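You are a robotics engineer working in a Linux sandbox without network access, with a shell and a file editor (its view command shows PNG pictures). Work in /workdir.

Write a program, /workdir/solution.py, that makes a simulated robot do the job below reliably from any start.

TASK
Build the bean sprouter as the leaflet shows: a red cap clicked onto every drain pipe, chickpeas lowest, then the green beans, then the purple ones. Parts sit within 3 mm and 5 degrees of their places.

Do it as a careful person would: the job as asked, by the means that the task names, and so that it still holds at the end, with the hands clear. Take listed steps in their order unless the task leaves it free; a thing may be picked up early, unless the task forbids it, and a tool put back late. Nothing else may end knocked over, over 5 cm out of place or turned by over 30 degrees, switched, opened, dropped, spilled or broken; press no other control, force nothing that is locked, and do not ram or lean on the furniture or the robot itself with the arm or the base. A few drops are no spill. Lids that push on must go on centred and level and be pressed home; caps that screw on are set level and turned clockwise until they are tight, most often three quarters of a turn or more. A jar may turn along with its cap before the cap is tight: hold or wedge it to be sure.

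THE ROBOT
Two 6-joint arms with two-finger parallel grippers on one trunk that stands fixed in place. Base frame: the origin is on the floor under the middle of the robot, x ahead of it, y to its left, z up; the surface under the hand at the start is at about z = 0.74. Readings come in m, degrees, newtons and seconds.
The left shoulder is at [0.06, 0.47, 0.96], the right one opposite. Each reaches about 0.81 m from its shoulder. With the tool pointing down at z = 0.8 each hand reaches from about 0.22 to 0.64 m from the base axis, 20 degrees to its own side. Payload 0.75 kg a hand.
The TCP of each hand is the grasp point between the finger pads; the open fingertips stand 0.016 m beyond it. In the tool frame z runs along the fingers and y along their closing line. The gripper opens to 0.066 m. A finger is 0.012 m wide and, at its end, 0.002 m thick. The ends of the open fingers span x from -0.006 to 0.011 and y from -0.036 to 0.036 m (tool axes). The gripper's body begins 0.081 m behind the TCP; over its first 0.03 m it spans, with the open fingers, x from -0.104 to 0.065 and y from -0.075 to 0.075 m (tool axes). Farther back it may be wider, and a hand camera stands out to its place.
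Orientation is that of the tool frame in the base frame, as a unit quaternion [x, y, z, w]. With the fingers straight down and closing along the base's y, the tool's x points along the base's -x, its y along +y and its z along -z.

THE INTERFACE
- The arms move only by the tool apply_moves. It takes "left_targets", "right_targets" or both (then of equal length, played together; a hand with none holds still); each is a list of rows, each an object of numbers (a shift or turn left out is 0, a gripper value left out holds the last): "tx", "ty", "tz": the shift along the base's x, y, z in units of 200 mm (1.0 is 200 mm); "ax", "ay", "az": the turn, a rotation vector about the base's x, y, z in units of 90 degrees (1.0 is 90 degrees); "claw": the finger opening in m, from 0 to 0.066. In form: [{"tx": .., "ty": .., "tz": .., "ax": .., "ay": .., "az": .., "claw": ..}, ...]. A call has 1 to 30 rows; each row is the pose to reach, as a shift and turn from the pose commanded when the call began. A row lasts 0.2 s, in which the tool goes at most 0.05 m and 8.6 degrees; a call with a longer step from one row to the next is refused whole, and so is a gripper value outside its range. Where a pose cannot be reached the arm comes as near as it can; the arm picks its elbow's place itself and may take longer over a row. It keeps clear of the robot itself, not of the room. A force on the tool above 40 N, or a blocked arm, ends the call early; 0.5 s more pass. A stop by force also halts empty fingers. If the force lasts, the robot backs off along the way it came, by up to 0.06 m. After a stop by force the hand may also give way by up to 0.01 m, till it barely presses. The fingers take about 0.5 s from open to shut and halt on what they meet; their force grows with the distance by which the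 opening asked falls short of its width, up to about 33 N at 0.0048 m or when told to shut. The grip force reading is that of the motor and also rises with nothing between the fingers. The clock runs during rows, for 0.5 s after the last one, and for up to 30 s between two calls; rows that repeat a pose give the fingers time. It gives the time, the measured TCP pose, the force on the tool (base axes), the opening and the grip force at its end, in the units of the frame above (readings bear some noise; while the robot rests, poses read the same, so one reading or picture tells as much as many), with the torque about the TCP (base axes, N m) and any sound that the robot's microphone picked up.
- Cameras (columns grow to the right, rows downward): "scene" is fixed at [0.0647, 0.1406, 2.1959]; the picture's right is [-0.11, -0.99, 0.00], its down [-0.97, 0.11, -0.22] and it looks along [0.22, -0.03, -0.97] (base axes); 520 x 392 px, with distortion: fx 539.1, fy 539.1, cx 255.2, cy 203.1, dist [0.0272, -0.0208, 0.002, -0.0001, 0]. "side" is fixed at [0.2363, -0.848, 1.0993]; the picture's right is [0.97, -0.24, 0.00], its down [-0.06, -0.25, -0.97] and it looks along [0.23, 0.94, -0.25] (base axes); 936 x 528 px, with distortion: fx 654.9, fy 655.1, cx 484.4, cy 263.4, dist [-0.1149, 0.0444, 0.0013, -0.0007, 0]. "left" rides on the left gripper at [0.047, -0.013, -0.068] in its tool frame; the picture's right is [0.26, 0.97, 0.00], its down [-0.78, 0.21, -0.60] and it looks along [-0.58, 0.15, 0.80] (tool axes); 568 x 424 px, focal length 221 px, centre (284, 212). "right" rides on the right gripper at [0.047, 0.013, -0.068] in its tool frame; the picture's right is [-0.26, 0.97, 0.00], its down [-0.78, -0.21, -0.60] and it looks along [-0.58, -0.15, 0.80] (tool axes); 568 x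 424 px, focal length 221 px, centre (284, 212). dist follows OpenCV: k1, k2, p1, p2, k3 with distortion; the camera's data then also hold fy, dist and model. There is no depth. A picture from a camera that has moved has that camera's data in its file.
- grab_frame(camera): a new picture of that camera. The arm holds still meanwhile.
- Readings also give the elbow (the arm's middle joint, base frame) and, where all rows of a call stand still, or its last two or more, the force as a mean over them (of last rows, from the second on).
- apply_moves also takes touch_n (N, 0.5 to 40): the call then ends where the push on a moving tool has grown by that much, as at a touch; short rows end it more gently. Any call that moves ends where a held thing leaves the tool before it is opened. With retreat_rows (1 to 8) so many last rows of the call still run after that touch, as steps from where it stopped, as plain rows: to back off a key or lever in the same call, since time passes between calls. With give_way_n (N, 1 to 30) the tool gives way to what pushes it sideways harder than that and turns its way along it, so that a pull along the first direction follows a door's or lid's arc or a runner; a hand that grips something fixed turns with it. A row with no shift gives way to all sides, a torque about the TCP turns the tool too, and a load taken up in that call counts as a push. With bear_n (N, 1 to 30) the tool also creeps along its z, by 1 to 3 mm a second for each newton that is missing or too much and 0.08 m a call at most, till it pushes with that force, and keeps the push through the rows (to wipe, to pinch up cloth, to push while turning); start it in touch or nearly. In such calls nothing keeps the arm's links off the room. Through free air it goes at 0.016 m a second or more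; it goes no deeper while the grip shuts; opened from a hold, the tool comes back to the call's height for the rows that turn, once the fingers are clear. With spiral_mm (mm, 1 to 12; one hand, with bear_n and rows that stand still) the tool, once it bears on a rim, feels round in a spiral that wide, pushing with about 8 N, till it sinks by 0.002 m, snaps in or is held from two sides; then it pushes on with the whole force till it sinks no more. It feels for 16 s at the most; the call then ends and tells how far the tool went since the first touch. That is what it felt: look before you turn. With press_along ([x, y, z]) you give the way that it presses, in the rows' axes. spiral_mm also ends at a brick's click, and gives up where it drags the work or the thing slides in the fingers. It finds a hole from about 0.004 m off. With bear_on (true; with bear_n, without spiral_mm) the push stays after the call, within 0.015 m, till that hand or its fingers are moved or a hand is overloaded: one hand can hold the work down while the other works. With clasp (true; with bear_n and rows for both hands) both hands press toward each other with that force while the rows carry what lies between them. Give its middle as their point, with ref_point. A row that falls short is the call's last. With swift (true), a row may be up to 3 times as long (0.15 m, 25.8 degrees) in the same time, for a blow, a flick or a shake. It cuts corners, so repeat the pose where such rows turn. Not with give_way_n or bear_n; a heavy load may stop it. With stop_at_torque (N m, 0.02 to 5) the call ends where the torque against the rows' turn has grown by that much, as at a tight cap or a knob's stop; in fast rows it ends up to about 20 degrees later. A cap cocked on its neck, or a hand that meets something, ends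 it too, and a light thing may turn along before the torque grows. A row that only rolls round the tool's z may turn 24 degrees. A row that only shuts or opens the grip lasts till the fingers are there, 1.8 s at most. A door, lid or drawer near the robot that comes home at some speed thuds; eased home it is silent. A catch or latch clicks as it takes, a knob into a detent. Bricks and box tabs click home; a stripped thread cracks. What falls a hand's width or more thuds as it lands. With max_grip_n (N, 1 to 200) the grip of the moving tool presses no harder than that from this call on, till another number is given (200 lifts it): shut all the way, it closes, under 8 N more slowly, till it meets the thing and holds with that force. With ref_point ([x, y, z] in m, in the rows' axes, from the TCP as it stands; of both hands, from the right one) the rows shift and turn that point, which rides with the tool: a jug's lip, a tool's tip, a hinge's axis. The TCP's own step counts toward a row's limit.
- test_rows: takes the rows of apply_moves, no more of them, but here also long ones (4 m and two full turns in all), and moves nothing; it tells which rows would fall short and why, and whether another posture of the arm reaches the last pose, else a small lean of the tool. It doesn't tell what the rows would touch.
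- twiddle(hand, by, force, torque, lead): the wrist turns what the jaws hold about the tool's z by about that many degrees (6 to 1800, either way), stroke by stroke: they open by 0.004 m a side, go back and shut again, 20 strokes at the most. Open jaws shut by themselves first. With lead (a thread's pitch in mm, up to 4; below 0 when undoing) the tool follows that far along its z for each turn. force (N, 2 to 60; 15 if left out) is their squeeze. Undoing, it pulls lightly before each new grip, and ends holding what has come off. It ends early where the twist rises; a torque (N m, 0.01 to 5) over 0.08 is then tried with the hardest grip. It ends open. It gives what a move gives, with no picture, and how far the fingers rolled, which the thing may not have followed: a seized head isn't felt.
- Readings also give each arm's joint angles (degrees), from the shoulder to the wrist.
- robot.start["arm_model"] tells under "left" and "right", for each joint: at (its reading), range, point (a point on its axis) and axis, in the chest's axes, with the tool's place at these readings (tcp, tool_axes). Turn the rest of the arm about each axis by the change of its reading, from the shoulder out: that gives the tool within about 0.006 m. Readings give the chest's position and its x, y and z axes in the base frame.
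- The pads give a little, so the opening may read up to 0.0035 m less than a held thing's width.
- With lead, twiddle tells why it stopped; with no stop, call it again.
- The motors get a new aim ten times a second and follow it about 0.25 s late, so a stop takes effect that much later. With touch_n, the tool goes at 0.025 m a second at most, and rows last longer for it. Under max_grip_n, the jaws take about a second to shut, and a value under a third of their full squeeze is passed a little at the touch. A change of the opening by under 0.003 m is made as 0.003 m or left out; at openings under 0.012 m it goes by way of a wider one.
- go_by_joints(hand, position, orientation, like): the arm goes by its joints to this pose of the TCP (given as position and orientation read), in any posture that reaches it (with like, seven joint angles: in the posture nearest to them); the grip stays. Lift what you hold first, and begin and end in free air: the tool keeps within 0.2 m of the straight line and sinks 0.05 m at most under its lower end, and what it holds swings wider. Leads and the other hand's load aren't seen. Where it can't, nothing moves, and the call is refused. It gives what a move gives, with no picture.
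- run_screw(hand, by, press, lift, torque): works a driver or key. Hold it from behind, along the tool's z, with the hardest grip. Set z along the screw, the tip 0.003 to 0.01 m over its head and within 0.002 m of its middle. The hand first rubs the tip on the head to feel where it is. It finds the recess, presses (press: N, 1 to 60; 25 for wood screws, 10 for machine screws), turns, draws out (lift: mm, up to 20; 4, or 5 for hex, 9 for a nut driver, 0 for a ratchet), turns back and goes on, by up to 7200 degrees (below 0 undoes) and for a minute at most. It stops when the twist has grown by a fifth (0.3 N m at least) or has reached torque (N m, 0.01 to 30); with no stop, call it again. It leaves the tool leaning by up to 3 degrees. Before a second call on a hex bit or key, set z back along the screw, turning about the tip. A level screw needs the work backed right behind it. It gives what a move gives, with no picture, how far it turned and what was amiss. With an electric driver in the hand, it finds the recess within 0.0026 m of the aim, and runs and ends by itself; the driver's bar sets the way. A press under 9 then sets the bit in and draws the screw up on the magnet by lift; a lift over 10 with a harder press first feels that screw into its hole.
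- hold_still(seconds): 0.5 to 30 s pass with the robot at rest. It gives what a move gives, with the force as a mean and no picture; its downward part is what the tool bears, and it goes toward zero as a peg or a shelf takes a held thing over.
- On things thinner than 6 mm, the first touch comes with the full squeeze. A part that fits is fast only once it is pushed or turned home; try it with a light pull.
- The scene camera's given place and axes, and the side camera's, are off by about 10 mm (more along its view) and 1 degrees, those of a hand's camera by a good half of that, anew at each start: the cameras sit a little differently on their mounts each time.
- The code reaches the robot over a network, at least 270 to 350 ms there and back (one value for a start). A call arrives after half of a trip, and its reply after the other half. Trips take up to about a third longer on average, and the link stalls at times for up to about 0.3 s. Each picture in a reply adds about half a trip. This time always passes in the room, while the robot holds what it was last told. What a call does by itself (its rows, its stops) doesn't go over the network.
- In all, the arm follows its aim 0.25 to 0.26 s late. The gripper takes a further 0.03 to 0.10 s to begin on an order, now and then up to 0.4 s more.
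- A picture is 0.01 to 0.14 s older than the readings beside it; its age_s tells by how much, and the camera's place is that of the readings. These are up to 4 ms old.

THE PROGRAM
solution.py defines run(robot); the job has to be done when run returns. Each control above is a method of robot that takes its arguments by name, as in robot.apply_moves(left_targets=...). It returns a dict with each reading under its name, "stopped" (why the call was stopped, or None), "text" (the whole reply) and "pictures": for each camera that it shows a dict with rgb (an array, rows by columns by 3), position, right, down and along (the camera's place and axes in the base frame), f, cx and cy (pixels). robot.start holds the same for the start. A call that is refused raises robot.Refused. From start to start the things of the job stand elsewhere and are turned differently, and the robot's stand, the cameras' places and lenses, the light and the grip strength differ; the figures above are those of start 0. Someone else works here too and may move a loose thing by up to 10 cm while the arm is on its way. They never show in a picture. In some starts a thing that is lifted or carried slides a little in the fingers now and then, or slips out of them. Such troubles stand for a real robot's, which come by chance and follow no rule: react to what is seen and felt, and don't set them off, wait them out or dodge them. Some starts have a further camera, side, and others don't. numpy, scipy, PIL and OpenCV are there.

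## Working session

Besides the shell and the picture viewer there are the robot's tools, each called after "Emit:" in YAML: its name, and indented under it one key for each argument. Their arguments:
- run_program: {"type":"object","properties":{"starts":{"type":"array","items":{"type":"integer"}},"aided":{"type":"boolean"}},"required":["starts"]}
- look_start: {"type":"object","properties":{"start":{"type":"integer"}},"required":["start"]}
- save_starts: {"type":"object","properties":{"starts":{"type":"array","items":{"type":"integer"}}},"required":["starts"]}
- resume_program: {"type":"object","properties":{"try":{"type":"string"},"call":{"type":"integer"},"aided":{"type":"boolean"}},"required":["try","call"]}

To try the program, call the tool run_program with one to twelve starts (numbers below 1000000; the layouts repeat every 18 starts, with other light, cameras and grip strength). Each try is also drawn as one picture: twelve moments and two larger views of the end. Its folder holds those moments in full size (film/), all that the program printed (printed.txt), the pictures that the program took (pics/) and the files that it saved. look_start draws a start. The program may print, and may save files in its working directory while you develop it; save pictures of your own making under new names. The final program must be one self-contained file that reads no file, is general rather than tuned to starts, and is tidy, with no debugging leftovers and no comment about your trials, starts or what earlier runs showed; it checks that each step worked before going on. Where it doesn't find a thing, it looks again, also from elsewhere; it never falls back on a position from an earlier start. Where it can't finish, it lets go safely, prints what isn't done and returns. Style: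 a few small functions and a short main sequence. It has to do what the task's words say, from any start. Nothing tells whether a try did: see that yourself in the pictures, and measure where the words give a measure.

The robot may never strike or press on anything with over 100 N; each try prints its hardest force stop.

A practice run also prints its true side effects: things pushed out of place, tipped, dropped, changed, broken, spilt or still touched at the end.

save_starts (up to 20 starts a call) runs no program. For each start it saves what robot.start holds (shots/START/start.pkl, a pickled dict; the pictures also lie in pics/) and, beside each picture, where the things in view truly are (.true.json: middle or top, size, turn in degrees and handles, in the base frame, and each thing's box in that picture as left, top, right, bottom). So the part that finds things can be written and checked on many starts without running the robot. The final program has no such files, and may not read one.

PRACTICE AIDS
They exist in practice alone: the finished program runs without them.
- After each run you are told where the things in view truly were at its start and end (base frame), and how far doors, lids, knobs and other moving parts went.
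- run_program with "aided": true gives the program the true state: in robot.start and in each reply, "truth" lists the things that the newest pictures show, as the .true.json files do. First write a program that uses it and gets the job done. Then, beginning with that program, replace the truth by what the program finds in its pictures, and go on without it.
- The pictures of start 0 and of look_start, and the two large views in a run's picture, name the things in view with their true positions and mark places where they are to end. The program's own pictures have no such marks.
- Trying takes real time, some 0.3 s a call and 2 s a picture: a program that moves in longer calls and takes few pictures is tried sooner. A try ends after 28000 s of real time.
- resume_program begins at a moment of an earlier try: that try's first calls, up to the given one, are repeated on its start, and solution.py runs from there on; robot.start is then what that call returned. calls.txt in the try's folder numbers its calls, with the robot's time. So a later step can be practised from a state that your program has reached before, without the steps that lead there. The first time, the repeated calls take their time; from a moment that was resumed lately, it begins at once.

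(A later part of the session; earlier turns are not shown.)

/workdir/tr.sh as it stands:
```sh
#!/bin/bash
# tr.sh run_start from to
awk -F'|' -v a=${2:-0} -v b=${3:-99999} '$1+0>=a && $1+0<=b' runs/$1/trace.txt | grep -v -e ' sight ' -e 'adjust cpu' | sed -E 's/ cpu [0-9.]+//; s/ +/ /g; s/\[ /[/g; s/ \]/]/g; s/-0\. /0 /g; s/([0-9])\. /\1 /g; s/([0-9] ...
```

Emit:
run_program:
  starts: [140,143,144,115,150,151,152,153,154,155,156,157]
  aided: true

```text
start 140: the program ran to its end; ended at 2332 s after 901 calls; force stops 0; side effects: sp sieve2 is still touched; picture: runs/032_start140/film.png
truly, at the start (base frame, m): sprouter base middle [0.536, -0.029, 0.762], turned 165.0 degrees; sprouter tier middle [0.557, 0.282, 0.774], turned -90.0 degrees; chickpea sieve middle [0.548, -0.205, 0.766], turned -88.0 degrees; sprouter tier middle [0.557, 0.138, 0.774], turned -90.0 degrees; mung bean sieve middle [0.587, -0.401, 0.766], turned 24.0 degrees; sprouter tier middle [0.412, 0.282, 0.774], turned -90.0 degrees; adzuki bean sieve middle [0.403, -0.211, 0.766], turned -88.0 degrees; water tank middle [0.412, 0.138, 0.774], turned -90.0 degrees; sprouter lid middle [0.408, -0.376, 0.77], turned -7.0 degrees; siphon cap middle [0.524, 0.374, 0.749], turned -87.0 degrees; siphon cap middle [0.311, 0.112, 0.761], turned 180.0 degrees; siphon cap middle [0.262, -0.351, 0.749], turned 179.0 degrees; siphon cap middle [0.267, -0.264, 0.752], turned 156.0 degrees; dark bamboo board middle [0.451, -0.281, 0.75], turned -88.0 degrees; light bamboo board middle [0.457, 0.21, 0.75], turned -90.0 degrees; sprouter leaflet middle [0.757, -0.012, 0.873], turned -95.0 degrees
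truly, at the end (base frame, m): sprouter base middle [0.343, -0.006, 0.762], turned 159.0 degrees; sprouter tier middle [0.344, -0.009, 0.839], turned -131.0 degrees; chickpea sieve middle [0.343, -0.007, 0.797], turned -64.0 degrees; sprouter tier middle [0.344, -0.008, 0.801], turned -111.0 degrees; mung bean sieve middle [0.345, -0.008, 0.835], turned 78.0 degrees; sprouter tier middle [0.345, -0.01, 0.877], turned -149.0 degrees; adzuki bean sieve middle [0.345, -0.011, 0.896], turned 149.0 degrees; water tank middle [0.412, 0.138, 0.774], turned -90.0 degrees; sprouter lid middle [0.408, -0.376, 0.77], turned -7.0 degrees; siphon cap middle [0.345, -0.01, 0.871], turned 77.0 degrees; siphon cap middle [0.384, -0.024, 0.874], turned 167.0 degrees; siphon cap middle [0.344, -0.008, 0.795], turned 65.0 degrees; siphon cap middle [0.344, -0.009, 0.833], turned 180.0 degrees; light bamboo board middle [0.457, 0.21, 0.75], turned -90.0 degrees; dark bamboo board middle [0.451, -0.281, 0.75], turned -88.0 degrees; sprouter leaflet middle [0.757, -0.012, 0.873], turned -95.0 degrees
Trouble with the cap: the cap is not in the hand.
Trouble with the cap: no way to take the cap.
Trouble with the purple sieve: the purple sieve does not sit in its place.
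 follow
    if not self.play(np.r_[led, [led[-1], led[-1], aims[-1]]]):
           ~~~~~~~~~^^^^^^^^^^^^^^^^^^^^^^^^^^^^^^^^^^^^^^^^^^
  File "solution.py", line 678, in play
    self.read(self.robot.apply_moves(**{self.side + "_targets": targets}, **options))
              ~~~~~~~~~~~~~~~~~~~~~~^^^^^^^^^^^^^^^^^^^^^^^^^^^^^^^^^^^^^^^^^^^^^^^^
  File "solution.py", line 1657, in call
    if s.n>CAP[0]: raise KeyError('call cap')
                   ^^^^^^^^^^^^^^^^^^^^^^^^^^
KeyError: 'call cap'

calls 901 pics 212 real 7443

start 143: the program ran to its end; ended at 1589 s after 615 calls; force stops 0; side effects: none; picture: runs/032_start143/film.png
truly, at the start (base frame, m): sprouter base middle [0.506, 0.071, 0.762], turned -104.0 degrees; sprouter tier middle [0.619, 0.425, 0.774], turned 154.0 degrees; chickpea sieve middle [0.55, -0.095, 0.766], turned -82.0 degrees; sprouter tier middle [0.546, 0.254, 0.774], turned -95.0 degrees; mung bean sieve middle [0.548, -0.28, 0.766], turned -140.0 degrees; sprouter tier middle [0.442, 0.416, 0.774], turned 21.0 degrees; adzuki bean sieve middle [0.415, -0.112, 0.766], turned -92.0 degrees; water tank middle [0.401, 0.265, 0.774], turned -95.0 degrees; sprouter lid middle [0.411, -0.256, 0.77], turned -92.0 degrees; siphon cap middle [0.292, 0.331, 0.761], turned -35.0 degrees; siphon cap middle [0.293, 0.233, 0.761], turned 157.0 degrees; siphon cap middle [0.262, -0.061, 0.749], turned -116.0 degrees; siphon cap middle [0.311, -0.261, 0.764], turned -92.0 degrees; dark bamboo board middle [0.458, -0.185, 0.75], turned -92.0 degrees; light bamboo board middle [0.452, 0.334, 0.75], turned -95.0 degrees
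truly, at the end (base frame, m): sprouter base middle [0.329, 0.045, 0.762], turned -105.0 degrees; sprouter tier middle [0.327, 0.045, 0.877], turned 85.0 degrees; chickpea sieve middle [0.33, 0.046, 0.797], turned -40.0 degrees; sprouter tier middle [0.329, 0.045, 0.801], turned -137.0 degrees; mung bean sieve middle [0.329, 0.045, 0.835], turned -101.0 degrees; sprouter tier middle [0.328, 0.044, 0.839], turned -17.0 degrees; adzuki bean sieve middle [0.328, 0.045, 0.873], turned -76.0 degrees; water tank middle [0.327, 0.044, 0.915], turned -105.0 degrees; sprouter lid middle [0.327, 0.044, 0.949], turned 3.0 degrees; siphon cap middle [0.327, 0.045, 0.871], turned 11.0 degrees; siphon cap middle [0.328, 0.044, 0.833], turned 44.0 degrees; siphon cap middle [0.329, 0.045, 0.795], turned 15.0 degrees; siphon cap middle [0.327, 0.044, 0.909], turned 55.0 degrees
Trouble with the base: the base has moved.
calls 615 pics 145 real 3578

start 144: the program ran to its end; ended at 1495 s after 573 calls; force stops 0; side effects: none; picture: runs/032_start144/film.png
truly, at the start (base frame, m): sprouter base middle [0.481, 0.063, 0.762], turned -106.0 degrees; sprouter tier middle [0.608, 0.437, 0.774], turned -146.0 degrees; chickpea sieve middle [0.557, -0.108, 0.766], turned -90.0 degrees; sprouter tier middle [0.543, 0.249, 0.774], turned -99.0 degrees; mung bean sieve middle [0.599, -0.272, 0.766], turned -13.0 degrees; sprouter tier middle [0.422, 0.414, 0.774], turned -99.0 degrees; adzuki bean sieve middle [0.412, -0.108, 0.766], turned -90.0 degrees; water tank middle [0.399, 0.272, 0.774], turned -99.0 degrees; sprouter lid middle [0.431, -0.287, 0.77], turned -4.0 degrees; siphon cap middle [0.311, 0.32, 0.761], turned -179.0 degrees; siphon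 cap middle [0.299, 0.262, 0.761], turned -117.0 degrees; siphon cap middle [0.337, -0.159, 0.761], turned -139.0 degrees; siphon cap middle [0.258, -0.159, 0.749], turned 179.0 degrees; dark bamboo board middle [0.457, -0.18, 0.75], turned -90.0 degrees; light bamboo board middle [0.455, 0.336, 0.75], turned -99.0 degrees
truly, at the end (base frame, m): sprouter base middle [0.33, 0.044, 0.762], turned -111.0 degrees; sprouter tier middle [0.331, 0.042, 0.877], turned 148.0 degrees; chickpea sieve middle [0.329, 0.044, 0.797], turned -57.0 degrees; sprouter tier middle [0.33, 0.043, 0.801], turned -113.0 degrees; mung bean sieve middle [0.331, 0.043, 0.835], turned 17.0 degrees; sprouter tier middle [0.331, 0.042, 0.839], turned -136.0 degrees; adzuki bean sieve middle [0.331, 0.042, 0.873], turned -60.0 degrees; water tank middle [0.331, 0.042, 0.915], turned -92.0 degrees; sprouter lid middle [0.331, 0.043, 0.949], turned 90.0 degrees; siphon cap middle [0.331, 0.042, 0.909], turned -152.0 degrees; siphon cap middle [0.331, 0.042, 0.833], turned 52.0 degrees; siphon cap middle [0.33, 0.043, 0.795], turned -15.0 degrees; siphon cap middle [0.331, 0.042, 0.871], turned -28.0 degrees
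calls 573 pics 138 real 3455

start 115: the program ran to its end; ended at 1531 s after 567 calls; force stops 0; side effects: none; picture: runs/032_start115/film.png
truly, at the start (base frame, m): sprouter base middle [0.474, 0.069, 0.762], turned -98.0 degrees; sprouter tier middle [0.565, 0.474, 0.771], turned 5.0 degrees; chickpea sieve middle [0.541, -0.145, 0.766], turned -93.0 degrees; sprouter tier middle [0.557, 0.238, 0.774], turned -90.0 degrees; mung bean sieve middle [0.543, -0.256, 0.766], turned -90.0 degrees; sprouter tier middle [0.424, 0.472, 0.771], turned -8.0 degrees; adzuki bean sieve middle [0.369, -0.126, 0.766], turned -90.0 degrees; water tank middle [0.396, 0.215, 0.774], turned 89.0 degrees; sprouter lid middle [0.398, -0.256, 0.77], turned -90.0 degrees; siphon cap middle [0.382, 0.308, 0.761], turned 49.0 degrees; siphon cap middle [0.413, 0.354, 0.761], turned 85.0 degrees; siphon cap middle [0.294, -0.22, 0.761], turned 98.0 degrees; siphon cap middle [0.299, -0.302, 0.761], turned -47.0 degrees; dark bamboo board middle [0.443, -0.184, 0.75], turned -90.0 degrees; light bamboo board middle [0.457, 0.31, 0.75], turned -90.0 degrees
truly, at the end (base frame, m): sprouter base middle [0.328, 0.04, 0.762], turned -96.0 degrees; sprouter tier middle [0.328, 0.039, 0.839], turned -74.0 degrees; chickpea sieve middle [0.328, 0.04, 0.797], turned -73.0 degrees; sprouter tier middle [0.328, 0.039, 0.801], turned -116.0 degrees; mung bean sieve middle [0.328, 0.039, 0.835], turned -60.0 degrees; sprouter tier middle [0.328, 0.039, 0.877], turned -113.0 degrees; adzuki bean sieve middle [0.328, 0.04, 0.873], turned -97.0 degrees; water tank middle [0.327, 0.039, 0.915], turned 97.0 degrees; sprouter lid middle [0.328, 0.039, 0.949],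 turned -118.0 degrees; siphon cap middle [0.328, 0.039, 0.833], turned 77.0 degrees; siphon cap middle [0.328, 0.039, 0.871], turned 4.0 degrees; siphon cap middle [0.328, 0.039, 0.795], turned 37.0 degrees; siphon cap middle [0.327, 0.039, 0.909], turned -138.0 degrees
calls 567 pics 139 real 3585

start 150: the program ran to its end; ended at 1695 s after 655 calls; force stops 0; side effects: none; picture: runs/032_start150/film.png
truly, at the start (base frame, m): sprouter base middle [0.524, -0.034, 0.762], turned 17.0 degrees; sprouter tier middle [0.637, 0.335, 0.772], turned -118.0 degrees; chickpea sieve middle [0.552, -0.223, 0.766], turned -19.0 degrees; sprouter tier middle [0.557, 0.138, 0.774], turned -90.0 degrees; mung bean sieve middle [0.588, -0.362, 0.766], turned 147.0 degrees; sprouter tier middle [0.412, 0.282, 0.774], turned -90.0 degrees; adzuki bean sieve middle [0.428, -0.2, 0.766], turned -90.0 degrees; water tank middle [0.412, 0.138, 0.774], turned -90.0 degrees; sprouter lid middle [0.434, -0.39, 0.77], turned 98.0 degrees; siphon cap middle [0.302, 0.344, 0.761], turned 143.0 degrees; siphon cap middle [0.31, 0.184, 0.761], turned -19.0 degrees; siphon cap middle [0.355, -0.196, 0.761], turned -41.0 degrees; siphon cap middle [0.322, -0.41, 0.761], turned -20.0 degrees; dark bamboo board middle [0.473, -0.272, 0.75], turned -90.0 degrees; light bamboo board middle [0.457, 0.21, 0.75], turned -90.0 degrees
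truly, at the end (base frame, m): sprouter base middle [0.341, -0.006, 0.762], turned 16.0 degrees; sprouter tier middle [0.341, -0.007, 0.877], turned -165.0 degrees; chickpea sieve middle [0.342, -0.005, 0.797], turned 1.0 degrees; sprouter tier middle [0.342, -0.006, 0.801], turned -95.0 degrees; mung bean sieve middle [0.34, -0.006, 0.835], turned -179.0 degrees; sprouter tier middle [0.341, -0.006, 0.839], turned -79.0 degrees; adzuki bean sieve middle [0.342, -0.007, 0.873], turned -92.0 degrees; water tank middle [0.342, -0.007, 0.915], turned -98.0 degrees; sprouter lid middle [0.341, -0.006, 0.949], turned -62.0 degrees; siphon cap middle [0.341, -0.007, 0.871], turned -118.0 degrees; siphon cap middle [0.342, -0.006, 0.795], turned 122.0 degrees; siphon cap middle [0.341, -0.006, 0.833], turned 147.0 degrees; siphon cap middle [0.342, -0.007, 0.909], turned -163.0 degrees
Trouble with the calibration: a part has been moved.
calls 655 pics 170 real 3865

start 151: the program ran to its end; ended at 1472 s after 551 calls; force stops 0; side effects: none; picture: runs/032_start151/film.png
truly, at the start (base frame, m): sprouter base middle [0.474, 0.069, 0.762], turned -98.0 degrees; sprouter tier middle [0.565, 0.474, 0.771], turned 5.0 degrees; chickpea sieve middle [0.541, -0.145, 0.766], turned -93.0 degrees; sprouter tier middle [0.557, 0.238, 0.774], turned -90.0 degrees; mung bean sieve middle [0.543, -0.256, 0.766], turned -90.0 degrees; sprouter tier middle [0.424, 0.472, 0.771], turned -8.0 degrees; adzuki bean sieve middle [0.369, -0.125, 0.766], turned -90.0 degrees; water tank middle [0.396, 0.215, 0.774], turned 89.0 degrees; sprouter lid middle [0.398, -0.256, 0.77], turned -90.0 degrees; siphon cap middle [0.382, 0.308, 0.761], turned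 49.0 degrees; siphon cap middle [0.413, 0.354, 0.761], turned 85.0 degrees; siphon cap middle [0.295, -0.22, 0.761], turned 98.0 degrees; siphon cap middle [0.3, -0.302, 0.761], turned -47.0 degrees; light bamboo board middle [0.457, 0.31, 0.75], turned -90.0 degrees; dark bamboo board middle [0.444, -0.184, 0.75], turned -90.0 degrees
truly, at the end (base frame, m): sprouter base middle [0.328, 0.04, 0.762], turned -102.0 degrees; sprouter tier middle [0.329, 0.04, 0.839], turned -47.0 degrees; chickpea sieve middle [0.329, 0.04, 0.797], turned -69.0 degrees; sprouter tier middle [0.328, 0.039, 0.801], turned -108.0 degrees; mung bean sieve middle [0.328, 0.04, 0.835], turned -31.0 degrees; sprouter tier middle [0.329, 0.04, 0.877], turned -123.0 degrees; adzuki bean sieve middle [0.329, 0.041, 0.873], turned -54.0 degrees; water tank middle [0.329, 0.039, 0.915], turned 87.0 degrees; sprouter lid middle [0.329, 0.041, 0.949], turned -128.0 degrees; siphon cap middle [0.329, 0.04, 0.833], turned 76.0 degrees; siphon cap middle [0.329, 0.04, 0.871], turned -6.0 degrees; siphon cap middle [0.328, 0.039, 0.795], turned 24.0 degrees; siphon cap middle [0.329, 0.039, 0.909], turned 13.0 degrees
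calls 551 pics 139 real 3367

start 152: the program ran to its end; ended at 1928 s after 707 calls; force stops 0; side effects: none; picture: runs/032_start152/film.png
truly, at the start (base frame, m): sprouter base middle [0.485, 0.063, 0.762], turned 78.0 degrees; sprouter tier middle [0.607, 0.382, 0.774], turned -90.0 degrees; chickpea sieve middle [0.607, -0.108, 0.766], turned -90.0 degrees; sprouter tier middle [0.607, 0.238, 0.774], turned -90.0 degrees; mung bean sieve middle [0.658, -0.295, 0.766], turned -47.0 degrees; sprouter tier middle [0.439, 0.446, 0.774], turned -144.0 degrees; adzuki bean sieve middle [0.462, -0.108, 0.766], turned -90.0 degrees; water tank middle [0.456, 0.278, 0.774], turned 104.0 degrees; sprouter lid middle [0.476, -0.255, 0.77], turned -137.0 degrees; siphon cap middle [0.581, 0.471, 0.749], turned -2.0 degrees; siphon cap middle [0.362, 0.23, 0.764], turned -90.0 degrees; siphon cap middle [0.349, -0.128, 0.761], turned -124.0 degrees; siphon cap middle [0.342, -0.277, 0.761], turned 118.0 degrees; light bamboo board middle [0.507, 0.31, 0.75], turned -90.0 degrees; dark bamboo board middle [0.507, -0.18, 0.75], turned -90.0 degrees
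truly, at the end (base frame, m): sprouter base middle [0.383, 0.037, 0.762], turned 73.0 degrees; sprouter tier middle [0.383, 0.037, 0.839], turned -131.0 degrees; chickpea sieve middle [0.383, 0.038, 0.797], turned -83.0 degrees; sprouter tier middle [0.384, 0.038, 0.801], turned -127.0 degrees; mung bean sieve middle [0.382, 0.037, 0.835], turned -5.0 degrees; sprouter tier middle [0.382, 0.037, 0.877], turned -155.0 degrees; adzuki bean sieve middle [0.382, 0.037, 0.873], turned -98.0 degrees; water tank middle [0.383, 0.038, 0.915], turned 115.0 degrees; sprouter lid middle [0.383, 0.038, 0.949], turned -172.0 degrees; siphon cap middle [0.383, 0.038, 0.909], turned 99.0 degrees; siphon cap middle [0.383, 0.037, 0.833], turned -71.0 degrees; siphon cap middle [0.384, 0.038, 0.795], turned -83.0 degrees; siphon cap middle [0.382, 0.037, 0.871], turned -105.0 degrees
Trouble with the calibration: a part has been moved.
Trouble with the purple sieve: no room to set the purple sieve down.
Trouble with the purple sieve: the purple sieve has moved.
calls 707 pics 184 real 4202

start 153: the program ran to its end; ended at 1726 s after 643 calls; force stops 0; side effects: none; picture: runs/032_start153/film.png
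truly, at the start (base frame, m): sprouter base middle [0.544, -0.023, 0.762], turned 93.0 degrees; sprouter tier middle [0.531, 0.281, 0.774], turned -90.0 degrees; chickpea sieve middle [0.548, -0.25, 0.766], turned 128.0 degrees; sprouter tier middle [0.531, 0.137, 0.774], turned -90.0 degrees; mung bean sieve middle [0.549, -0.406, 0.766], turned 178.0 degrees; sprouter tier middle [0.372, 0.339, 0.774], turned 19.0 degrees; adzuki bean sieve middle [0.403, -0.221, 0.766], turned -85.0 degrees; water tank middle [0.386, 0.137, 0.774], turned -90.0 degrees; sprouter lid middle [0.415, -0.365, 0.77], turned -85.0 degrees; siphon cap middle [0.296, 0.23, 0.761], turned -105.0 degrees; siphon cap middle [0.45, 0.229, 0.761], turned 83.0 degrees; siphon cap middle [0.3, -0.29, 0.761], turned -38.0 degrees; siphon cap middle [0.291, -0.196, 0.761], turned -137.0 degrees; light bamboo board middle [0.431, 0.209, 0.75], turned -90.0 degrees; dark bamboo board middle [0.453, -0.289, 0.75], turned -85.0 degrees
truly, at the end (base frame, m): sprouter base middle [0.323, -0.013, 0.762], turned 82.0 degrees; sprouter tier middle [0.322, -0.013, 0.839], turned -121.0 degrees; chickpea sieve middle [0.323, -0.013, 0.797], turned 168.0 degrees; sprouter tier middle [0.322, -0.014, 0.801], turned -93.0 degrees; mung bean sieve middle [0.323, -0.012, 0.835], turned -136.0 degrees; sprouter tier middle [0.321, -0.013, 0.877], turned 17.0 degrees; adzuki bean sieve middle [0.321, -0.014, 0.873], turned -59.0 degrees; water tank middle [0.32, -0.014, 0.915], turned -72.0 degrees; sprouter lid middle [0.321, -0.013, 0.949], turned -178.0 degrees; siphon cap middle [0.322, -0.014, 0.795], turned 74.0 degrees; siphon cap middle [0.322, -0.013, 0.833], turned 56.0 degrees; siphon cap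 middle [0.321, -0.013, 0.871], turned -47.0 degrees; siphon cap middle [0.32, -0.014, 0.909], turned -89.0 degrees
Trouble with the cap: the cap is not in the hand.
calls 643 pics 151 real 4104

start 154: the program ran to its end; ended at 1581 s after 585 calls; force stops 0; side effects: none; picture: runs/032_start154/film.png
truly, at the start (base frame, m): sprouter base middle [0.612, -0.085, 0.762], turned 67.0 degrees; sprouter tier middle [0.644, 0.263, 0.774], turned -107.0 degrees; chickpea sieve middle [0.593, -0.256, 0.766], turned -84.0 degrees; sprouter tier middle [0.607, 0.088, 0.774], turned -90.0 degrees; mung bean sieve middle [0.635, -0.437, 0.766], turned -18.0 degrees; sprouter tier middle [0.474, 0.3, 0.774], turned 26.0 degrees; adzuki bean sieve middle [0.459, -0.277, 0.766], turned -73.0 degrees; water tank middle [0.466, 0.122, 0.774], turned -94.0 degrees; sprouter lid middle [0.49, -0.455, 0.77], turned 92.0 degrees; siphon cap middle [0.344, 0.33, 0.749], turned 86.0 degrees; siphon cap middle [0.372, 0.062, 0.761], turned 129.0 degrees; siphon cap middle [0.32, -0.292, 0.752], turned 170.0 degrees; siphon cap middle [0.362, -0.41, 0.764], turned -90.0 degrees; dark bamboo board middle [0.507, -0.33, 0.75], turned -90.0 degrees; light bamboo board middle [0.507, 0.16, 0.75], turned -90.0 degrees
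truly, at the end (base frame, m): sprouter base middle [0.385, -0.058, 0.762], turned 62.0 degrees; sprouter tier middle [0.385, -0.06, 0.839], turned -163.0 degrees; chickpea sieve middle [0.384, -0.06, 0.797], turned -43.0 degrees; sprouter tier middle [0.385, -0.059, 0.801], turned -108.0 degrees; mung bean sieve middle [0.383, -0.06, 0.835], turned 20.0 degrees; sprouter tier middle [0.384, -0.06, 0.877], turned 66.0 degrees; adzuki bean sieve middle [0.384, -0.059, 0.873], turned -64.0 degrees; water tank middle [0.384, -0.061, 0.915], turned -76.0 degrees; sprouter lid middle [0.384, -0.059, 0.949], turned 159.0 degrees; siphon cap middle [0.384, -0.061, 0.909], turned -21.0 degrees; siphon cap middle [0.385, -0.059, 0.795], turned 133.0 degrees; siphon cap middle [0.385, -0.06, 0.833], turned -57.0 degrees; siphon cap middle [0.384, -0.06, 0.871], turned -63.0 degrees
calls 585 pics 138 real 3602

start 155: the program ran to its end; ended at 1517 s after 574 calls; force stops 0; side effects: none; picture: runs/032_start155/film.png
truly, at the start (base frame, m): sprouter base middle [0.489, 0.065, 0.762], turned -92.0 degrees; sprouter tier middle [0.557, 0.382, 0.774], turned -90.0 degrees; chickpea sieve middle [0.558, -0.075, 0.766], turned -17.0 degrees; sprouter tier middle [0.547, 0.217, 0.774], turned 93.0 degrees; mung bean sieve middle [0.581, -0.273, 0.766], turned 139.0 degrees; sprouter tier middle [0.412, 0.382, 0.774], turned -90.0 degrees; adzuki bean sieve middle [0.412, -0.108, 0.766], turned -90.0 degrees; water tank middle [0.412, 0.238, 0.774], turned -90.0 degrees; sprouter lid middle [0.412, -0.252, 0.77], turned -90.0 degrees; siphon cap middle [0.568, 0.471, 0.749], turned 165.0 degrees; siphon cap middle [0.304, 0.305, 0.761],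 turned -177.0 degrees; siphon cap middle [0.312, -0.1, 0.764], turned -90.0 degrees; siphon cap middle [0.345, -0.343, 0.749], turned 169.0 degrees; light bamboo board middle [0.457, 0.31, 0.75], turned -90.0 degrees; dark bamboo board middle [0.457, -0.18, 0.75], turned -90.0 degrees
truly, at the end (base frame, m): sprouter base middle [0.332, 0.043, 0.762], turned -94.0 degrees; sprouter tier middle [0.332, 0.042, 0.839], turned -157.0 degrees; chickpea sieve middle [0.332, 0.042, 0.797], turned -4.0 degrees; sprouter tier middle [0.331, 0.042, 0.801], turned 85.0 degrees; mung bean sieve middle [0.333, 0.043, 0.835], turned -179.0 degrees; sprouter tier middle [0.332, 0.041, 0.877], turned -114.0 degrees; adzuki bean sieve middle [0.332, 0.04, 0.873], turned -118.0 degrees; water tank middle [0.333, 0.041, 0.915], turned -96.0 degrees; sprouter lid middle [0.333, 0.041, 0.949], turned -131.0 degrees; siphon cap middle [0.333, 0.041, 0.909], turned 175.0 degrees; siphon cap middle [0.332, 0.042, 0.833], turned 0.0 degrees; siphon cap middle [0.331, 0.042, 0.795], turned -121.0 degrees; siphon cap middle [0.332, 0.041, 0.871], turned 9.0 degrees
calls 574 pics 143 real 3510

start 156: the program ran to its end; ended at 1578 s after 594 calls; force stops 0; side effects: none; picture: runs/032_start156/film.png
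truly, at the start (base frame, m): sprouter base middle [0.497, -0.045, 0.762], turned 101.0 degrees; sprouter tier middle [0.582, 0.349, 0.774], turned 6.0 degrees; chickpea sieve middle [0.533, -0.26, 0.766], turned 178.0 degrees; sprouter tier middle [0.557, 0.138, 0.774], turned -90.0 degrees; mung bean sieve middle [0.609, -0.392, 0.766], turned -157.0 degrees; sprouter tier middle [0.412, 0.282, 0.774], turned -90.0 degrees; adzuki bean sieve middle [0.368, -0.216, 0.766], turned 88.0 degrees; water tank middle [0.412, 0.138, 0.774], turned -90.0 degrees; sprouter lid middle [0.402, -0.39, 0.77], turned 166.0 degrees; siphon cap middle [0.374, 0.371, 0.749], turned -41.0 degrees; siphon cap middle [0.294, 0.228, 0.761], turned 64.0 degrees; siphon cap middle [0.263, -0.251, 0.752], turned 175.0 degrees; siphon cap middle [0.303, -0.447, 0.749], turned -4.0 degrees; light bamboo board middle [0.457, 0.21, 0.75], turned -90.0 degrees; dark bamboo board middle [0.457, -0.28, 0.75], turned -90.0 degrees
truly, at the end (base frame, m): sprouter base middle [0.329, -0.016, 0.762], turned 98.0 degrees; sprouter tier middle [0.329, -0.016, 0.877], turned -41.0 degrees; chickpea sieve middle [0.329, -0.015, 0.797], turned -140.0 degrees; sprouter tier middle [0.329, -0.016, 0.801], turned -103.0 degrees; mung bean sieve middle [0.329, -0.016, 0.835], turned -105.0 degrees; sprouter tier middle [0.329, -0.016, 0.839], turned -90.0 degrees; adzuki bean sieve middle [0.329, -0.016, 0.873], turned 98.0 degrees; water tank middle [0.329, -0.016, 0.915], turned -110.0 degrees; sprouter lid middle [0.329, -0.016, 0.949], turned 89.0 degrees; siphon cap middle [0.329, -0.016, 0.871], turned 97.0 degrees; siphon cap middle [0.329, -0.016, 0.795], turned 133.0 degrees; siphon cap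 middle [0.329, -0.016, 0.833], turned -163.0 degrees; siphon cap middle [0.329, -0.016, 0.909], turned -61.0 degrees
Trouble with the cap: the fingers do not get down to the cap.
calls 594 pics 145 real 3731

start 157: the program ran to its end; ended at 1657 s after 629 calls; force stops 0; side effects: none; picture: runs/032_start157/film.png
truly, at the start (base frame, m): sprouter base middle [0.544, 0.065, 0.762], turned -86.0 degrees; sprouter tier middle [0.556, 0.477, 0.77], turned -13.0 degrees; chickpea sieve middle [0.557, -0.113, 0.766], turned -90.0 degrees; sprouter tier middle [0.557, 0.238, 0.774], turned -90.0 degrees; mung bean sieve middle [0.615, -0.27, 0.766], turned 139.0 degrees; sprouter tier middle [0.361, 0.451, 0.774], turned 88.0 degrees; adzuki bean sieve middle [0.387, -0.086, 0.766], turned 24.0 degrees; water tank middle [0.412, 0.238, 0.774], turned -90.0 degrees; sprouter lid middle [0.412, -0.257, 0.77], turned -90.0 degrees; siphon cap middle [0.316, 0.356, 0.761], turned -38.0 degrees; siphon cap middle [0.521, 0.352, 0.761], turned -97.0 degrees; siphon cap middle [0.295, -0.102, 0.761], turned 153.0 degrees; siphon cap middle [0.297, -0.25, 0.761], turned 81.0 degrees; light bamboo board middle [0.457, 0.31, 0.75], turned -90.0 degrees; dark bamboo board middle [0.457, -0.185, 0.75], turned -90.0 degrees; sprouter leaflet middle [0.761, 0.162, 0.873], turned -90.0 degrees
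truly, at the end (base frame, m): sprouter base middle [0.329, 0.047, 0.762], turned -88.0 degrees; sprouter tier middle [0.331, 0.045, 0.839], turned -74.0 degrees; chickpea sieve middle [0.332, 0.047, 0.797], turned -70.0 degrees; sprouter tier middle [0.33, 0.046, 0.801], turned -90.0 degrees; mung bean sieve middle [0.33, 0.045, 0.835], turned 177.0 degrees; sprouter tier middle [0.331, 0.045, 0.877], turned 68.0 degrees; adzuki bean sieve middle [0.33, 0.045, 0.873], turned 16.0 degrees; water tank middle [0.331, 0.046, 0.915], turned -84.0 degrees; sprouter lid middle [0.33, 0.047, 0.949], turned 7.0 degrees; siphon cap middle [0.331, 0.045, 0.871], turned 6.0 degrees; siphon cap middle [0.331, 0.046, 0.909], turned 31.0 degrees; siphon cap middle [0.33, 0.046, 0.795], turned -130.0 degrees; siphon cap middle [0.331, 0.045, 0.833], turned -86.0 degrees
calls 629 pics 152 real 3970
```

```bash
cd /workdir; n=$(grep "not in the hand" runs/032_start140/trace.txt | head -1 | cut -d'|' -f1); ./tr.sh 032_start140 $((n-50)) $((n+60)) 190 | grep -v -E "stack moved|sway"
```

```text
106 grip 16.20 16.40
107 release (([330.8, -15.5, 783.5]), ([0.3, -1.4, 43.5]), 'F', [-0.5, 0.3, 2.9])
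109 refit left True tier [331 -15 803] lean 0.8 q 0.57 err [-5.6 1.4 2] tilt 0 moved [0.4 1.1 -2.5] TRUE rel [0 0 39.5] tilt 0
109 DONE tier real 601
109 STEP cap
114 refit left True cap [307 109 761] lean 90.0 q 0.98 err [-4.1 0.9 -0.1] tilt 89 moved [10.7 0.7 9] 
114 plan cap 5.12 left tilt 35
114 plan cap 0.81 left tilt 0
116 refit left True cap [307 108 761] lean 89.9 q 1.00 err [-4.2 0.4 0.2] tilt 89 moved [-0.1 -0.5 0.2] 
117 settle 0 [0.4 -1.2 0.3] [-0.2 0.1 0.2]
118 settle 0 [-0.4 -0.1 0.4] [0.1 0.4 0]
119 grip 0.00 23.20
121 held cap [307 108 823] lean 88.9 q 0.84 err [-4.2 1.3 0.7] tilt 89 shift [0.4 -1 -0.4] [0.3 0 -1.2] w 23.20
124 held cap [428 330 804] lean 90.3 q 0.75 err [-2.7 0.2 -1.5] tilt 90 shift [-0.6 0.2 -5.6] [-0.9 0 -1.1] w 23.10
126 down [11.8 1.8 11.8] [-0.7 -2.5 0.8] False
127 grip 36.85 37.20
128 release (([435.2, 320.2, 773.6]), ([104.7, 334.3, -5.4]), 'F', [2.6, 4.8, 28.4])
130 refit left True cap [397 319 764] lean 179.9 q 0.86 err [-4.7 0.6 -3.6] tilt 180 moved [-37.9 -1.6 2.8] 
130 plan cap 7.00 None None
130 plan cap 1.68 left tilt 20
133 refit left True cap [398 320 764] lean 180.0 q 0.91 err [-3.8 1.9 -3.6] tilt 180 moved [0.9 1.2 0.1] 
134 settle 0 [0 1 -2.3] [0.2 0 0.5]
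135 settle 0 [0.7 -0.3 1.3] [-0.3 0 0]
136 grip 0.00 23.00
138 held cap [399 318 826] lean 177.5 q 0.93 err [-4 2.4 -0.7] tilt 175 shift [1.4 -3 -2.5] [1.1 -2.5 0.3] w 22.10
142 held cap [436 382 778] lean 117.1 q 0.73 err [-2.8 1.3 -2.1] tilt 120 shift [-1.2 -0.3 0.1] [-2.8 3.1 -1] w 22.70
144 down [1.6 -0.3 6.2] [-0.4 -0.2 -0.2] False
145 grip 30.36 30.20
146 release (([441.8, 393.7, 766.5]), ([111.3, 407.7, -12.5]), 'F', [-4.3, 0.1, 6.9])
148 refit left True cap [435 399 750] lean 90.0 q 0.58 err [-3.1 2.5 -9.2] tilt 82 moved [-8.9 -7 -16.7] 
148 plan cap 1.28 left tilt 28
148 plan cap 7.00 None None
151 refit left True cap [434 399 750] lean 89.9 q 0.58 err [-3.9 3.1 -9.4] tilt 82 moved [-0.8 0.6 -0.2] 
152 settle 0 [0.1 -0.1 -0.5] [-0.1 0.1 -0.1]
153 settle 0 [0.7 0.2 1.8] [0.1 0 0.2]
154 grip 0.00 5.00
156 PRINT Trouble with the cap: the cap is not in the hand.
163 down [6 0.3 13.7] [-1.1 -2.3 -0.3] False
164 !! apply_moves None ["left hand out of reach, approached as far as the arm can: row 1 (row 1: the arm can't take that pose from this posture; short by 0.0 m and 6.0 degrees)"]
164 grip 30.05 30.20
165 release (([427.2, 331.5, 767.6]), ([96.7, 345.6, -11.4]), 'F', [-9.5, 4.6, 25.4])
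170 refit left False cap [467 319 764] lean 0.0 q 1.00 err [-0.4 0.2 -6] tilt 18 moved [0 0 0] 
172 refit left True cap [462 318 765] lean 0.1 q 0.82 err [-5.2 -0.5 -5.5] tilt 18 moved [-4.8 -0.7 0.5] 
172 plan cap 7.00 None None
172 plan cap 7.00 None None
172 plan cap 7.00 None None
172 PRINT Trouble with the cap: no way to take the cap.
173 grip 66.00 66.00
178 refit right False cap [331 -14 795] lean 0.0 q 0.00 moved [0 0 0] 
180 refit right False cap [331 -14 795] lean 0.0 q 0.00 moved [0 0 0] 
182 refit right True tier [331 -14 801] lean 0.1 q 0.60 err [-5.6 1.9 0.3] tilt 0 moved [0.9 0 0.3] TRUE rel [0 0 0] tilt 0
187 refit right True cap [255 -350 749] lean 90.0 q 0.88 err [-7 1.4 -0.1] tilt 89 moved [-0.4 7 8.9] 
187 plan cap 7.00 None None
187 plan cap 0.91 right tilt 10
189 refit right True cap [256 -351 749] lean 90.0 q 0.96 err [-5.9 0.1 0.1] tilt 89 moved [1.1 -1.3 0.1] 
190 settle 0 [1.6 -0.7 -0.7] [-0.1 -0.1 -0.1]
191 settle 0 [0.5 0.5 1.2] [0.3 0.1 -0.2]
192 grip 0.00 23.20
194 held cap [254 -352 811] lean 87.4 q 0.88 err [-5.5 0.4 1.9] tilt 89 shift [1.5 -0.2 -1.2] [1.1 0.1 -2.4] w 23.20
197 held cap [476 -283 780] lean 89.3 q 0.84 err [-6.4 0.7 0.4] tilt 93 shift [-0.1 0.2 1.2] [0.2 0 -0.6] w 23.10
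199 down [-0.1 0.8 1.1] [0.1 0 0.2] False
200 grip 37.16 37.10
201 release (([474.9, -272.2, 762.7]), ([143.5, -258.2, -16.3]), 'F', [-0.3, -0.5, -0.3])
203 refit right True cap [476 -281 761] lean 90.0 q 1.00 err [-7.2 0.7 0.1] tilt 89 moved [0.4 2.9 -1.6] 
203 plan cap 1.43 right tilt 28
203 plan cap 7.00 None None
206 refit right True cap [477 -283 761] lean 90.0 q 0.98 err [-6.3 -0.7 0.1] tilt 89 moved [1 -1.4 0] 
207 settle 0 [1.5 1 -0.9] [0 -0.3 0.1]
209 settle 1 [-0.3 -0.7 -0.2] [-0.2 0 0]
210 grip 0.00 16.70
212 held cap [476 -283 822] lean 86.7 q 0.90 err [-6.5 -0.1 0.9] tilt 89 shift [-0.1 -0.6 -0.7] [1.7 0.9 -2.9] w 16.70
216 held cap [485 -454 774] lean 7.2 q 0.77 err [-6.3 -1.3 0] tilt 10 shift [-0.2 0.2 0.2] [0.4 0 -0.6] w 16.70
```

```bash
cd /workdir; n=$(grep "no room" runs/032_start152/trace.txt | head -1 | cut -d'|' -f1); ./tr.sh 032_start152 $((n-30)) $((n+60)) 190 | grep -v -E "stack moved|sway"; echo; n=$(grep "not in the hand" runs/032_start153/trace.txt | head -1 | cut -d'|' -f1); ./tr.sh 032_start153 $((n-25)) $((n+20)) 190 | grep -v -E "stack moved|sway"
```

```text
461 press 3 [-1.5 -0.8 -2.3] [-0.3 0.3 -0.1] False 16.00
463 down 5 [-0.1 1.4 -0] [0 0 -0.1] F [3.4, 5.3, 0.5]
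464 grip 25.10 25.10
465 release (([384.9, 42.8, 856.7]), ([-0.8, 1.5, 1.7]), 'F', [3.4, 5.3, 0.5])
468 settle 2 [0.1 0 -0] [0.3 0 0.4]
469 down [0.9 0.5 5.8] [0.3 -0.3 -0.2] False
470 !! apply_moves None ['heard: snap']
470 press 1 [0.8 1 6.4] [0.6 -0.5 -0.1] True 0.00
471 DONE cap real 2708
471 STEP purple sieve
476 refit right True purple sieve [463 -104 765] lean 0.2 q 0.62 err [0.8 3.5 -1.1] tilt 0 moved [-2.2 -2 -1.1] 
476 plan purple sieve 1.18 right tilt 10
480 refit left True tier [386 46 877] lean 0.1 q 0.62 err [0.9 5 -0.2] tilt 0 moved [0.2 4.7 -0.2] TRUE rel [0 0 0] tilt 0
484 refit right True tier [387 46 878] lean 0.1 q 0.61 err [1.7 5.3 0.8] tilt 0 moved [0.8 0.4 0.8] TRUE rel [0 0 0] tilt 0
486 refit right True purple sieve [464 -104 765] lean 0.2 q 0.64 err [1.6 4.1 -0.8] tilt 0 moved [0.9 0.6 0.3] 
487 settle 0 [0.3 1 0.3] [0 0.2 0.1]
488 settle 0 [-0.1 -0.1 2.2] [-0.1 0.1 -0.1]
489 grip 0.00 28.50
491 held purple sieve [464 -104 827] lean 0.8 q 0.69 err [1.9 3.8 0] tilt 0 shift [-0.1 0 -1.2] [0.4 0.1 -0.1] w 28.50
491 PRINT Trouble with the purple sieve: no room to set the purple sieve down.
495 held purple sieve [430 -131 787] lean 0.6 q 0.52 err [0.9 3.2 -0.1] tilt 1 shift [-0.1 0.1 -0.2] [-0.3 0.1 0.1] w 28.50
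497 down [0 -0.3 0.3] [0.1 0 -0.1] False
498 grip 44.01 44.50
499 release (([430 , -130.2, 752.8]), ([43.3, -176.5, -102.2]), 'F', [-0.4, 0.3, -0.9])
503 refit left True purple sieve [387 43 851] lean 14.0 q 0.46 moved [-3.5 -3.5 -21.7] 
505 refit left True tier [385 46 877] lean 0.2 q 0.59 err [0.5 4.6 -0.2] tilt 0 moved [-1.2 -0.7 -0.2] TRUE rel [0 0 0] tilt 0
510 refit right True purple sieve [429 -131 765] lean 0.3 q 0.63 err [1.2 3.4 -0.9] tilt 0 moved [-3.4 -0.6 -0.9] 
510 plan purple sieve 1.23 right tilt 20
514 refit left True tier [386 46 877] lean 0.1 q 0.62 err [1 4.9 0] tilt 0 moved [0.6 0.2 0] TRUE rel [0 0 0] tilt 0
519 refit right True tier [387 47 877] lean 0.2 q 0.65 err [1.8 5.7 0.3] tilt 0 moved [0.8 0.7 0.3] TRUE rel [0 0 0] tilt 0
521 refit right False purple sieve [429 -131 765] lean 0.3 q 0.63 err [-50.8 -26.6 -0.9] tilt 0 moved [0 0 0] 
521 PRINT Trouble with the purple sieve: the purple sieve has moved.
522 grip 66.00 66.10
529 refit left True purple sieve [386 47 840] lean 8.0 q 0.47 moved [-1.3 -1.9 -33.1] 
531 refit left True tier [386 46 877] lean 0.1 q 0.65 err [1.4 4.7 0.1] tilt 0 moved [-0.5 -1.1 0.1] TRUE rel [0 0 0] tilt 0
537 refit right True purple sieve [482 -100 765] lean 0.2 q 0.67 err [1.9 4.4 -1.2] tilt 0 moved [-0.6 0.4 -1.2] 
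537 plan purple sieve 1.23 right tilt 20
542 refit left True tier [386 46 877] lean 0.1 q 0.64 err [1.1 5 -0.1] tilt 0 moved [-0.3 0.3 -0.1] TRUE rel [0 0 0] tilt 0
547 refit right True tier [387 46 878] lean 0.2 q 0.61 err [1.6 4.8 0.6] tilt 0 moved [0.4 -0.2 0.6] TRUE rel [0 0 0] tilt 0
549 refit right True purple sieve [483 -99 765] lean 0.3 q 0.66 err [2.6 5 -0.8] tilt 0 moved [0.7 0.7 0.4] 
550 settle 0 [-0.3 0.2 -0.9] [0 0 0.2]
551 settle 0 [-0.1 -0.2 1.4] [-0.3 0.2 0.1]

147 held cap [340 -479 772] lean 13.6 q 0.87 err [-2.9 -5.9 3.8] tilt 11 shift [-0.7 -0.9 0.7] [3.4 -1.2 4.6] w 16.70
149 down [1 -0.1 2.7] [0.1 0.1 0.1] False
150 grip 30.13 29.70
151 release (([341.3, -481.7, 744.4]), ([13.2, -464.3, -34.6]), 'F', [0.8, -2.6, 6.3])
153 refit right True cap [341 -479 752] lean 0.0 q 0.95 err [-4.2 -4.5 0.4] tilt 0 moved [-0.6 2.2 -4] 
153 plan cap 0.72 right tilt 10
158 refit left True tier [326 -18 802] lean 0.3 q 0.52 err [4 -4.2 0.8] tilt 0 moved [-2.2 -0.7 0.8] TRUE rel [0 0 0] tilt 0
162 refit right True tier [327 -19 801] lean 0.8 q 0.57 err [4.9 -5.1 0.3] tilt 0 moved [1 -0.4 0.3] TRUE rel [0 0 0] tilt 0
165 refit right True cap [340 -480 752] lean 0.0 q 0.90 err [-4.7 -4.9 0.1] tilt 0 moved [-0.4 -0.4 -0.3] 
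166 settle 0 [-0.8 0.5 -0.5] [0.1 0 -0.1]
167 settle 0 [1.4 -0.5 0.3] [-0.2 0 -0.1]
168 grip 0.00 0.00
170 PRINT Trouble with the cap: the cap is not in the hand.
171 grip 12.00 12.10
178 refit left True cap [312 224 761] lean 89.9 q 0.96 err [11.9 -4.8 0.1] tilt 89 moved [5.5 12 9.1] 
178 plan cap 1.72 left tilt 28
178 plan cap 7.00 None None
180 refit left True cap [311 223 761] lean 90.0 q 1.00 err [10.6 -6.1 0] tilt 89 moved [-1.3 -1.3 -0] 
181 settle 0 [0.2 -0.7 0.6] [-0.5 -0.2 0.2]
182 settle 0 [0.6 -0.7 1.3] [0.2 0.1 0.1]
183 grip 0.00 16.60
185 held cap [310 222 822] lean 89.1 q 0.77 err [9.8 -6.7 -0.4] tilt 89 shift [-0.6 0.2 0.5] [0.4 1.1 -0.8] w 16.60
189 held cap [490 375 774] lean 7.2 q 0.64 err [16.2 -5.5 0.3] tilt 8 shift [0.2 -0.3 -0.9] [0.4 -0.2 -0.7] w 16.60
```

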